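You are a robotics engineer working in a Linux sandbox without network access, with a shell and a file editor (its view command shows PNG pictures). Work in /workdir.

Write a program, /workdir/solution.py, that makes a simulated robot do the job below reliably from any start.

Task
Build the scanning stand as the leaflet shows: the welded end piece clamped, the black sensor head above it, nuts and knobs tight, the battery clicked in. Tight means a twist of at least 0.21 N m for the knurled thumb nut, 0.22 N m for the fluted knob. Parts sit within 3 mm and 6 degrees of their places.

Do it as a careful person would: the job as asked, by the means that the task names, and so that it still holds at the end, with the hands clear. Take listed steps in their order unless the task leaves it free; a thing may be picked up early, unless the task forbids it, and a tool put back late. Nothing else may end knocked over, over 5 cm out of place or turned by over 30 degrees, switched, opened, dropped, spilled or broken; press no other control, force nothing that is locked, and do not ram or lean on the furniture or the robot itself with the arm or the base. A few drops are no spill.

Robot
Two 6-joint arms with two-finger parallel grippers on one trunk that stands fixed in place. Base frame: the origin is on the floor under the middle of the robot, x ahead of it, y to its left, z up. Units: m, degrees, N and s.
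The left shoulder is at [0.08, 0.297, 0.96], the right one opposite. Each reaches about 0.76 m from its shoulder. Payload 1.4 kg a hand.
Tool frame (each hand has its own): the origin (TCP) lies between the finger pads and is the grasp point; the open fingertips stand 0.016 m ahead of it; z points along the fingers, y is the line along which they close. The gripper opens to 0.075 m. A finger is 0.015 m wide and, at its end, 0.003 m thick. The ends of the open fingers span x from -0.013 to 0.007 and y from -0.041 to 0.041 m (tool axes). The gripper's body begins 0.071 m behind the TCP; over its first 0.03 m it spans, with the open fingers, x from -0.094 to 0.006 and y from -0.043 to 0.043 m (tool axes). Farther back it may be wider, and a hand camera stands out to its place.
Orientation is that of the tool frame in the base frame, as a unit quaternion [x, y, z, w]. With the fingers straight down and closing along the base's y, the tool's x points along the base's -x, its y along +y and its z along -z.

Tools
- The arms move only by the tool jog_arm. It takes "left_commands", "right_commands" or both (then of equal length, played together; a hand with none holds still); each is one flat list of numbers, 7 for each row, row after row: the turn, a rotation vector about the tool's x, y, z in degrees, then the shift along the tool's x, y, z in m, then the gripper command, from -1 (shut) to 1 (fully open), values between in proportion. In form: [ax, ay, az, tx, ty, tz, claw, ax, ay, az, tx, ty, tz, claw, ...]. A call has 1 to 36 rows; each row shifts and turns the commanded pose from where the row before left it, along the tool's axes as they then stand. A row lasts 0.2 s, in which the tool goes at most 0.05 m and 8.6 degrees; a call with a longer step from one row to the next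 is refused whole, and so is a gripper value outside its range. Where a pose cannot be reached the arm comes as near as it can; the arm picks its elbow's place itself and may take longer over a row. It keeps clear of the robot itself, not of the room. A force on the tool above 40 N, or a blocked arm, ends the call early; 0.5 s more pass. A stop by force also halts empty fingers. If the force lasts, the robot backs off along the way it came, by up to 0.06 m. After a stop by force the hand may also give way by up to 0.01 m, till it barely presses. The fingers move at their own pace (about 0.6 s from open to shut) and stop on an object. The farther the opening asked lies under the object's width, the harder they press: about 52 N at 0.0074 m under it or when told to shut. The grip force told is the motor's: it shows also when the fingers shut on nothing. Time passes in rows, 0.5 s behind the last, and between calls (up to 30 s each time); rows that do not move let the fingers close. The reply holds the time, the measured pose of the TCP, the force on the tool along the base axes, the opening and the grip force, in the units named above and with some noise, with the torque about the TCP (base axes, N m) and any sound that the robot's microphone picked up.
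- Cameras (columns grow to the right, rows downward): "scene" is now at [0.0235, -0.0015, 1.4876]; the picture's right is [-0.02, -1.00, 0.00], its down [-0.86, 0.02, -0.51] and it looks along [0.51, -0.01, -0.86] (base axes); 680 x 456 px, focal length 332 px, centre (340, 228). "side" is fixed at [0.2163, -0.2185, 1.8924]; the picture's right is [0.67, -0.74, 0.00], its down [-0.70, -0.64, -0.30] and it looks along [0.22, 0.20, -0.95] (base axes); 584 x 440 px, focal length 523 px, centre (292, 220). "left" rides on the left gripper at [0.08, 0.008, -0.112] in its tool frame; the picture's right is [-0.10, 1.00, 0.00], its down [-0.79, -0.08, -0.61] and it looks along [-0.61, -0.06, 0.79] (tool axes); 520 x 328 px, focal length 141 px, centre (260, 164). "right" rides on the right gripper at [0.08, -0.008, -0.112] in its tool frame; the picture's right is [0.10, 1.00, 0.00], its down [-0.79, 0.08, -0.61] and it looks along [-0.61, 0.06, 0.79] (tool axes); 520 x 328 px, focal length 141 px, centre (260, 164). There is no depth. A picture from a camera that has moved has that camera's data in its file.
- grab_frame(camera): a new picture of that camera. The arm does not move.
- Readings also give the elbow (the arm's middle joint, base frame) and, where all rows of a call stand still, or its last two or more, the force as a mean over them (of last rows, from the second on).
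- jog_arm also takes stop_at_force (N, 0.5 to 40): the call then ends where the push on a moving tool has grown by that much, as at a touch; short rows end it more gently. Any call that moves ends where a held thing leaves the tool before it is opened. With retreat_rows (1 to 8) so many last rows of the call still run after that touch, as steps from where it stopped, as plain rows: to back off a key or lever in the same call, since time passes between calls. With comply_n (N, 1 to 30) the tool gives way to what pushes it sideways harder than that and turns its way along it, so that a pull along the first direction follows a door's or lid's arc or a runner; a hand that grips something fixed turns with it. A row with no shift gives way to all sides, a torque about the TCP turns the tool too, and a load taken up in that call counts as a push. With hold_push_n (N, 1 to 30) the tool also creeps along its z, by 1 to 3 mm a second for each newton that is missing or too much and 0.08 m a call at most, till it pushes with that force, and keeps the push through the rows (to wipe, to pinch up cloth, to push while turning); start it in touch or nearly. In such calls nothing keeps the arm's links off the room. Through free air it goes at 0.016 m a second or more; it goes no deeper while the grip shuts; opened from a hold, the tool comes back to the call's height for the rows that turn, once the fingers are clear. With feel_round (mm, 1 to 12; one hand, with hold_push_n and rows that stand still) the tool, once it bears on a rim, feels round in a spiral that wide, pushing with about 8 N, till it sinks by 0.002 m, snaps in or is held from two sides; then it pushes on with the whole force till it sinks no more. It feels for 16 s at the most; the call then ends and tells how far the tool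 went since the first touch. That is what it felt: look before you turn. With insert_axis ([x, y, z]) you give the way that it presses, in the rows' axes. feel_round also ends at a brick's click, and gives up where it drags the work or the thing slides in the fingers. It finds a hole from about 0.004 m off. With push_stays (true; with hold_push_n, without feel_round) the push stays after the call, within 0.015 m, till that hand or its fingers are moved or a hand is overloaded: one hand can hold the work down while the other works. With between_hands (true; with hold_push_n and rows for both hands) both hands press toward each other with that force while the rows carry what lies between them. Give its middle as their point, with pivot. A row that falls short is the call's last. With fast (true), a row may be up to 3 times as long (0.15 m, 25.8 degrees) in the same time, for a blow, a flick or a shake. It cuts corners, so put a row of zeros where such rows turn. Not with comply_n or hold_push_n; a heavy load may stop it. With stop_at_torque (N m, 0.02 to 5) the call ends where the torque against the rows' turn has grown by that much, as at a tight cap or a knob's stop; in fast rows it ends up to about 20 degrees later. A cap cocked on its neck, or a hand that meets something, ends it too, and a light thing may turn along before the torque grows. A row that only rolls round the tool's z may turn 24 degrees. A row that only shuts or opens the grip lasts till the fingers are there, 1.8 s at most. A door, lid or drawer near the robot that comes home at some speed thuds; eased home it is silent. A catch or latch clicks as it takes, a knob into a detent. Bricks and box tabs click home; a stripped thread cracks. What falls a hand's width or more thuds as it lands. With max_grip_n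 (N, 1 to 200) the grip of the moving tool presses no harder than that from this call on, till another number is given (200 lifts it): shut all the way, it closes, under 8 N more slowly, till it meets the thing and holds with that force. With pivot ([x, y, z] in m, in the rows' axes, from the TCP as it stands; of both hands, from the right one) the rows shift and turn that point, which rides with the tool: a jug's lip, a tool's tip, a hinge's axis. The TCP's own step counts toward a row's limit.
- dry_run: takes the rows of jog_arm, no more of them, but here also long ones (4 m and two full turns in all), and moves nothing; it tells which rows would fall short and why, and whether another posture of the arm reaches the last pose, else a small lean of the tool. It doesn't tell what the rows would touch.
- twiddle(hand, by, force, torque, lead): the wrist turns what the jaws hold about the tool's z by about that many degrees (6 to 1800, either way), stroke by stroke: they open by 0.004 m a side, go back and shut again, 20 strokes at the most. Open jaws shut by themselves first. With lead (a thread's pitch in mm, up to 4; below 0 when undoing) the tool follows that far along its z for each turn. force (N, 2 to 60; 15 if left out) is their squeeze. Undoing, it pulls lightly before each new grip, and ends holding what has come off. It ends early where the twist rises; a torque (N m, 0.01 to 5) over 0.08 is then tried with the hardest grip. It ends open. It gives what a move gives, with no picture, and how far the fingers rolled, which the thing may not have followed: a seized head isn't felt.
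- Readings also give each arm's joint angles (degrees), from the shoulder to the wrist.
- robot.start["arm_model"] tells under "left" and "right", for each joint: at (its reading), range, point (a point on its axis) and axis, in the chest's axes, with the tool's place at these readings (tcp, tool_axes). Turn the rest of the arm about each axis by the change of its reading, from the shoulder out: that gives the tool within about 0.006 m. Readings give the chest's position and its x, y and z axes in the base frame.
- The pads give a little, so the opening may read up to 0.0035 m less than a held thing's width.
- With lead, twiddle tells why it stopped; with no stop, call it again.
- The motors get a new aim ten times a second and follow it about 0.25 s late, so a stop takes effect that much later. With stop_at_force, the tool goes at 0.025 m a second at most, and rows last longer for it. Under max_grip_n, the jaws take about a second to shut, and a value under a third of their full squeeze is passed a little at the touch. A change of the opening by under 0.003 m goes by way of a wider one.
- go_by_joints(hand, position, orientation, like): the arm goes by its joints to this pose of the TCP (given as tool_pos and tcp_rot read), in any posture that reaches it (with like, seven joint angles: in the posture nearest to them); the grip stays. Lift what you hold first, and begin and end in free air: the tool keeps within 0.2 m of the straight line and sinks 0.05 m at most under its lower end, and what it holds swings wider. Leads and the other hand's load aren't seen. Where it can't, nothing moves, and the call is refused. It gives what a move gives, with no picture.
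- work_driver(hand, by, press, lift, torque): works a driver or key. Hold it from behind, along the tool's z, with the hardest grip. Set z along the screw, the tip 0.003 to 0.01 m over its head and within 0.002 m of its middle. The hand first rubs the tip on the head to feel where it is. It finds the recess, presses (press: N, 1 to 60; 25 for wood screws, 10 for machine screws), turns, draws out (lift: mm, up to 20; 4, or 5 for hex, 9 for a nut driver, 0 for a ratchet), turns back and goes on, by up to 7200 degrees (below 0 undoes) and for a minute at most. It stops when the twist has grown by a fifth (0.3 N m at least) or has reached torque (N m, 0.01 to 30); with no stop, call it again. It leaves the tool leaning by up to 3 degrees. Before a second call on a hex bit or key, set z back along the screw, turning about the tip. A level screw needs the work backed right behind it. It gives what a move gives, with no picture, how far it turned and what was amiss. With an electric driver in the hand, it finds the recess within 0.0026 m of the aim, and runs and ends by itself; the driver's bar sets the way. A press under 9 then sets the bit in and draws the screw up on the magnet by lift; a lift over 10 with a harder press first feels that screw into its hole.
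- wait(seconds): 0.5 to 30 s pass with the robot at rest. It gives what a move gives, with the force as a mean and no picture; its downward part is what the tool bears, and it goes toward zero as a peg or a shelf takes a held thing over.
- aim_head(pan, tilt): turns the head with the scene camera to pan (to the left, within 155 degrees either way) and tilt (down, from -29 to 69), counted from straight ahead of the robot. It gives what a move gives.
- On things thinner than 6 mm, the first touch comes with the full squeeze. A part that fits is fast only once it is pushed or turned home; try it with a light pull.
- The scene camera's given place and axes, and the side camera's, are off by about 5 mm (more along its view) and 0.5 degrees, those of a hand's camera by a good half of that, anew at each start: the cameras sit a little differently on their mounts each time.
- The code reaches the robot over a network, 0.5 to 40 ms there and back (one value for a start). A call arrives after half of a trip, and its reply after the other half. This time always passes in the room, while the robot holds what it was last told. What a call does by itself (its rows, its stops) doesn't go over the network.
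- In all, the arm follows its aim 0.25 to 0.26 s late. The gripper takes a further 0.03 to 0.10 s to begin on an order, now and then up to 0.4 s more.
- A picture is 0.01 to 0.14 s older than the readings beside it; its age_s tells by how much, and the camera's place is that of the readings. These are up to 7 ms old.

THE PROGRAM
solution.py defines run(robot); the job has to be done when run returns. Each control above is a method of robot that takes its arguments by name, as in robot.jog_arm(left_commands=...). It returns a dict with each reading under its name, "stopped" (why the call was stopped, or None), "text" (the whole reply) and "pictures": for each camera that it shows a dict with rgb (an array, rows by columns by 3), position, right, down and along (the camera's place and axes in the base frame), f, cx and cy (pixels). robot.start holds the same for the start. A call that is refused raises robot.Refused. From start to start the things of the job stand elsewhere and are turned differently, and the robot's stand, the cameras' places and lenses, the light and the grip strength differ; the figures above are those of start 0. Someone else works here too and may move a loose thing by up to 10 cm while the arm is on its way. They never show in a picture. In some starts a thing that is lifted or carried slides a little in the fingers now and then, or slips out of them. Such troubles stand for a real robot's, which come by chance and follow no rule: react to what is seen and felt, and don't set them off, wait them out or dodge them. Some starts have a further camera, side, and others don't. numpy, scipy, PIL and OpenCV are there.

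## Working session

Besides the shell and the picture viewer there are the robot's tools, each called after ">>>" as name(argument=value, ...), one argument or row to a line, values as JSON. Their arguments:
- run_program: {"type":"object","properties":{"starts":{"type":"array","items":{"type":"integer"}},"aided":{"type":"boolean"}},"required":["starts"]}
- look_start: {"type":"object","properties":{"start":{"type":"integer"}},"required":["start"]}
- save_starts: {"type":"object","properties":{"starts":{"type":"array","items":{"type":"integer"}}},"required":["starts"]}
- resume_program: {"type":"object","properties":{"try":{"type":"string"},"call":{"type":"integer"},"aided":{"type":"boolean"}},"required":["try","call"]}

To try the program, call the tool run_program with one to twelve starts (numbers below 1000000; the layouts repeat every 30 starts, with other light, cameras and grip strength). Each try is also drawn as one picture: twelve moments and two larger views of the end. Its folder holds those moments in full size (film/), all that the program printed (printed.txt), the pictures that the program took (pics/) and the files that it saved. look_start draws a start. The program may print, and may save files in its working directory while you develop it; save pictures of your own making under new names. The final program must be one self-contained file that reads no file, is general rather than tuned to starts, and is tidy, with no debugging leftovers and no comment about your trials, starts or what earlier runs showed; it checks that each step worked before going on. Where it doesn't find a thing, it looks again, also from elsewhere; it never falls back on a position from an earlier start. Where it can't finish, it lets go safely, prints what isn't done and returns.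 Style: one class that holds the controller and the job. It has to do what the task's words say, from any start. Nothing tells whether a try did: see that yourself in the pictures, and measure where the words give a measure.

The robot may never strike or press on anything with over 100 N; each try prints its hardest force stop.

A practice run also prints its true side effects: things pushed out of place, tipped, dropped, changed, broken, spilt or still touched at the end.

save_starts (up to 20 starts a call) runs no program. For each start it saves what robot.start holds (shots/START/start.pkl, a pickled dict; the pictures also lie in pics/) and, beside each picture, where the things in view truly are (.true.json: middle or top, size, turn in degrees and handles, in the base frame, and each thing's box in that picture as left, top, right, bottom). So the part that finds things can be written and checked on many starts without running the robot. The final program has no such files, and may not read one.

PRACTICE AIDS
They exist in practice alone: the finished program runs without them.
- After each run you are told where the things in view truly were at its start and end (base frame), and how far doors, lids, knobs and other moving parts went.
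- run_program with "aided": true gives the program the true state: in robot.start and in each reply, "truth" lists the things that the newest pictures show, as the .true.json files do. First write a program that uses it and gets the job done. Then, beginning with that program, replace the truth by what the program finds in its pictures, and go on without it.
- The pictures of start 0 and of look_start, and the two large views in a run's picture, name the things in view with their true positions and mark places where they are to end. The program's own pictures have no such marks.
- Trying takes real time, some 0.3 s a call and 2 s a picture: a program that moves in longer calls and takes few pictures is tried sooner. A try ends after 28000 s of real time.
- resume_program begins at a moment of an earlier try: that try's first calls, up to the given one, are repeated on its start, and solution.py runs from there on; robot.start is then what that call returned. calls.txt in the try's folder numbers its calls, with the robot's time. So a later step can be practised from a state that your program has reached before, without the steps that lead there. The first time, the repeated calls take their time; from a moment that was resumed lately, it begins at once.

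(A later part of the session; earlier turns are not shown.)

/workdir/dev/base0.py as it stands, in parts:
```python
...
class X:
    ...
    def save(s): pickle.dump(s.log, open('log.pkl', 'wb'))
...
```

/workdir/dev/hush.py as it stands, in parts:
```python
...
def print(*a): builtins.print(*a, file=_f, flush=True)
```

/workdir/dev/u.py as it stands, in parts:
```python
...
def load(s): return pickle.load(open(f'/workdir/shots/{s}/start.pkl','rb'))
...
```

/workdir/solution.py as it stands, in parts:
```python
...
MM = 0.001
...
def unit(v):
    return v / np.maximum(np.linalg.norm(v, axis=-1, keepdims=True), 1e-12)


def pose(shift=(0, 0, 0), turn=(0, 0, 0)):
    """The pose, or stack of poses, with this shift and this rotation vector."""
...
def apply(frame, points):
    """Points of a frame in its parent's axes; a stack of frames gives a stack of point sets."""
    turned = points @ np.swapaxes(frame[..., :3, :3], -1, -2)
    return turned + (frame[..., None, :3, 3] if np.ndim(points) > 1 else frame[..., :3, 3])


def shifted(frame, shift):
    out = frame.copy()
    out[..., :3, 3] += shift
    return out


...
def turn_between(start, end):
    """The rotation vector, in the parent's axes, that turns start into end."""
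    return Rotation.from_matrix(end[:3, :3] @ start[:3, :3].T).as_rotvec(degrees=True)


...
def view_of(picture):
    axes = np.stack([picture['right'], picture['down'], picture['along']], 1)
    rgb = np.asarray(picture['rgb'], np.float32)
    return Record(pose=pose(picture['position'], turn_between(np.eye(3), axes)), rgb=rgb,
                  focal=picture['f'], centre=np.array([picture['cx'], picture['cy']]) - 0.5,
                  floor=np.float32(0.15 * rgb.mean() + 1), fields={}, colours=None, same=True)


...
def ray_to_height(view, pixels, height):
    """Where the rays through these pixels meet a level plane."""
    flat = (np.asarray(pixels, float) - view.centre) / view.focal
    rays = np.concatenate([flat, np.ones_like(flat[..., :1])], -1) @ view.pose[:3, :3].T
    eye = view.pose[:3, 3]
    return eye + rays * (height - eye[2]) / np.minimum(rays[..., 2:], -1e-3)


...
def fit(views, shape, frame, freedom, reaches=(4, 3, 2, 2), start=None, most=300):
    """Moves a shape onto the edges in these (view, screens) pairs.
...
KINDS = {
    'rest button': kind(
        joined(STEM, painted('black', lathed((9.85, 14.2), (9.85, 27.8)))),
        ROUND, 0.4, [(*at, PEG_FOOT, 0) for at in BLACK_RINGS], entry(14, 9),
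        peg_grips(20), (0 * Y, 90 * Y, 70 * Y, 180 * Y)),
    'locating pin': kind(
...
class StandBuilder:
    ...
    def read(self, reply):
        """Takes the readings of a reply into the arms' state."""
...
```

```bash
cd /workdir; rm -f v/*; OMP_NUM_THREADS=1 timeout 60 python3 - <<'EOF'
from PIL import Image, ImageDraw
import glob,json
exec(open('/workdir/solution.py').read())
np.set_printoptions(precision=1,suppress=True)
im=Image.new('RGB',(1440,720))
H,B=KINDS['black sensor head'],KINDS['battery']
for row,cam in enumerate(('right','scene')):
  for i,f in enumerate(sorted(glob.glob(f'runs/053*/pics/*_{cam}.png'))):
    j=json.load(open(f[:-3]+'json')); a=Image.open(f).convert('RGB'); j['rgb']=np.array(a); v=view_of(j)
    h=cv2.cvtColor(j['rgb'],cv2.COLOR_RGB2HSV); m=((h[...,0]>4)&(h[...,0]<18)&(h[...,1]>170)&(h[...,2]>110)).astype(np.float32); m=cv2.GaussianBlur(m,(0,0),9); y,x=np.unravel_index(m.argmax(),m.shape)
    r=(50,22)[row]; c=a.crop((x-r,y-r,x+r,y+r)).resize((360,360),Image.LANCZOS); ImageDraw.Draw(c).text((3,3),['released','up','pressed','after'][i],fill=(255,0,0)); im.paste(c,(i*360,row*360))
    if cam=='right' and i!=2:
      bench=pose((.482,-.1,.74)); Fb=bench@B.seats[0]; mid=apply(Fb,B.shape.middle); eye=v.pose[:3,3]
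      d=eye+unit(ray_to_height(v,np.array([x,y],float),mid[2])-eye)*np.linalg.norm(mid-eye)-mid
      Fb=shifted(Fb,d); Fh=shifted(bench@H.seats[0],d); fr=np.diag([6*MM]*3+[4]*3)
      for _ in range(2):
        fb=fit([(v,[(H.shape,Fh)])],B.shape,Fb,fr,(5,4,3,2,2,2)); fh=fit([(v,[(B.shape,Fb)])],H.shape,Fh,fr,(5,4,3,2,2,2)); Fb,Fh=fb.pose,fh.pose
      print(f[-14:],round(fb.found,2),round(fh.found,2),turn_between(Fh,Fb))
im.save('v/a.png')
EOF
```

```text
1825_right.png 0.42 0.59 [-4.9  3.7 -4. ]
1829_right.png 0.59 0.64 [ 6.7 -9.5 -3.6]
1842_right.png 0.78 0.65 [  8.4 -15.7  -2.4]
```

View /workdir/v/a.png

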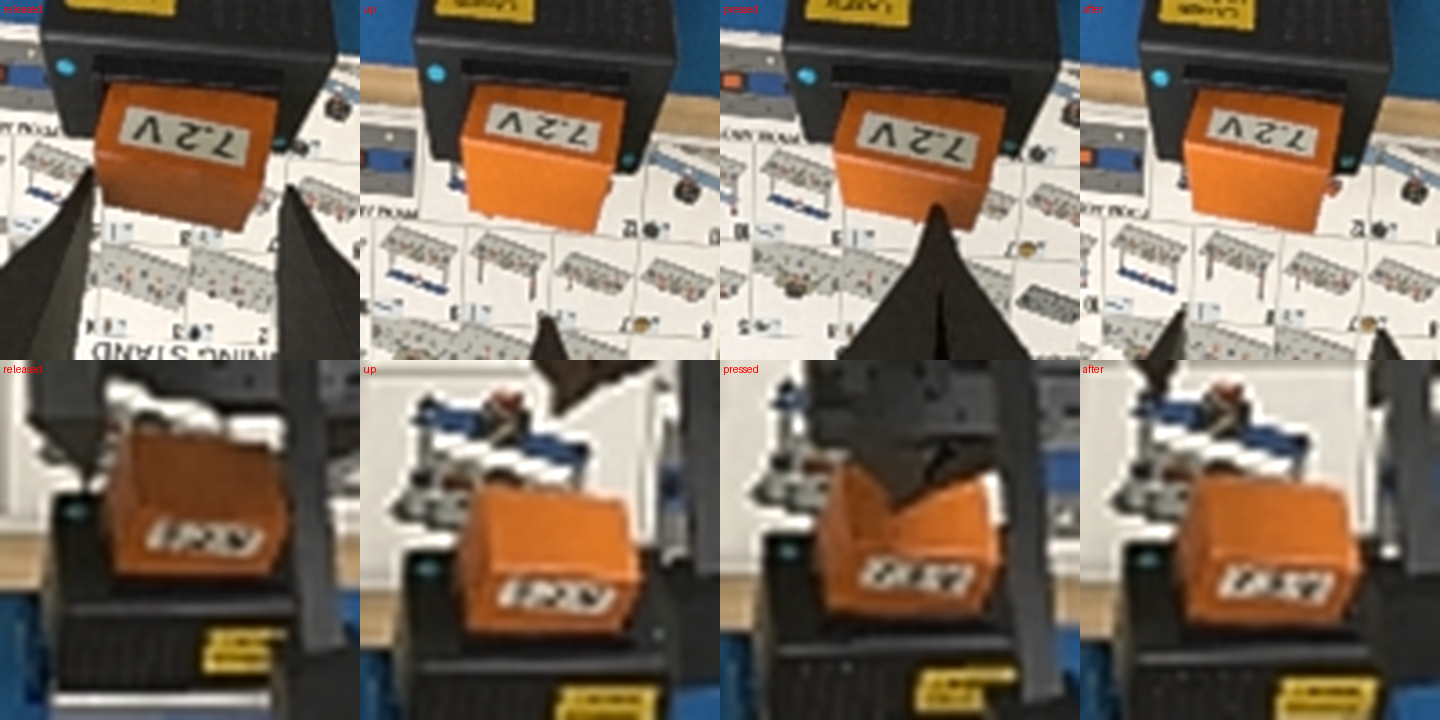

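```bash
cd /workdir; cmp solution.py runs/052_start173/solution.py && cmp solution.py runs/050_start144/solution.py && echo "solution.py is the tested file"; python3 -m py_compile solution.py && grep -n "^FIRM_TWIST" solution.py
```

```text
solution.py is the tested file
1174:FIRM_TWIST = 0.48
```

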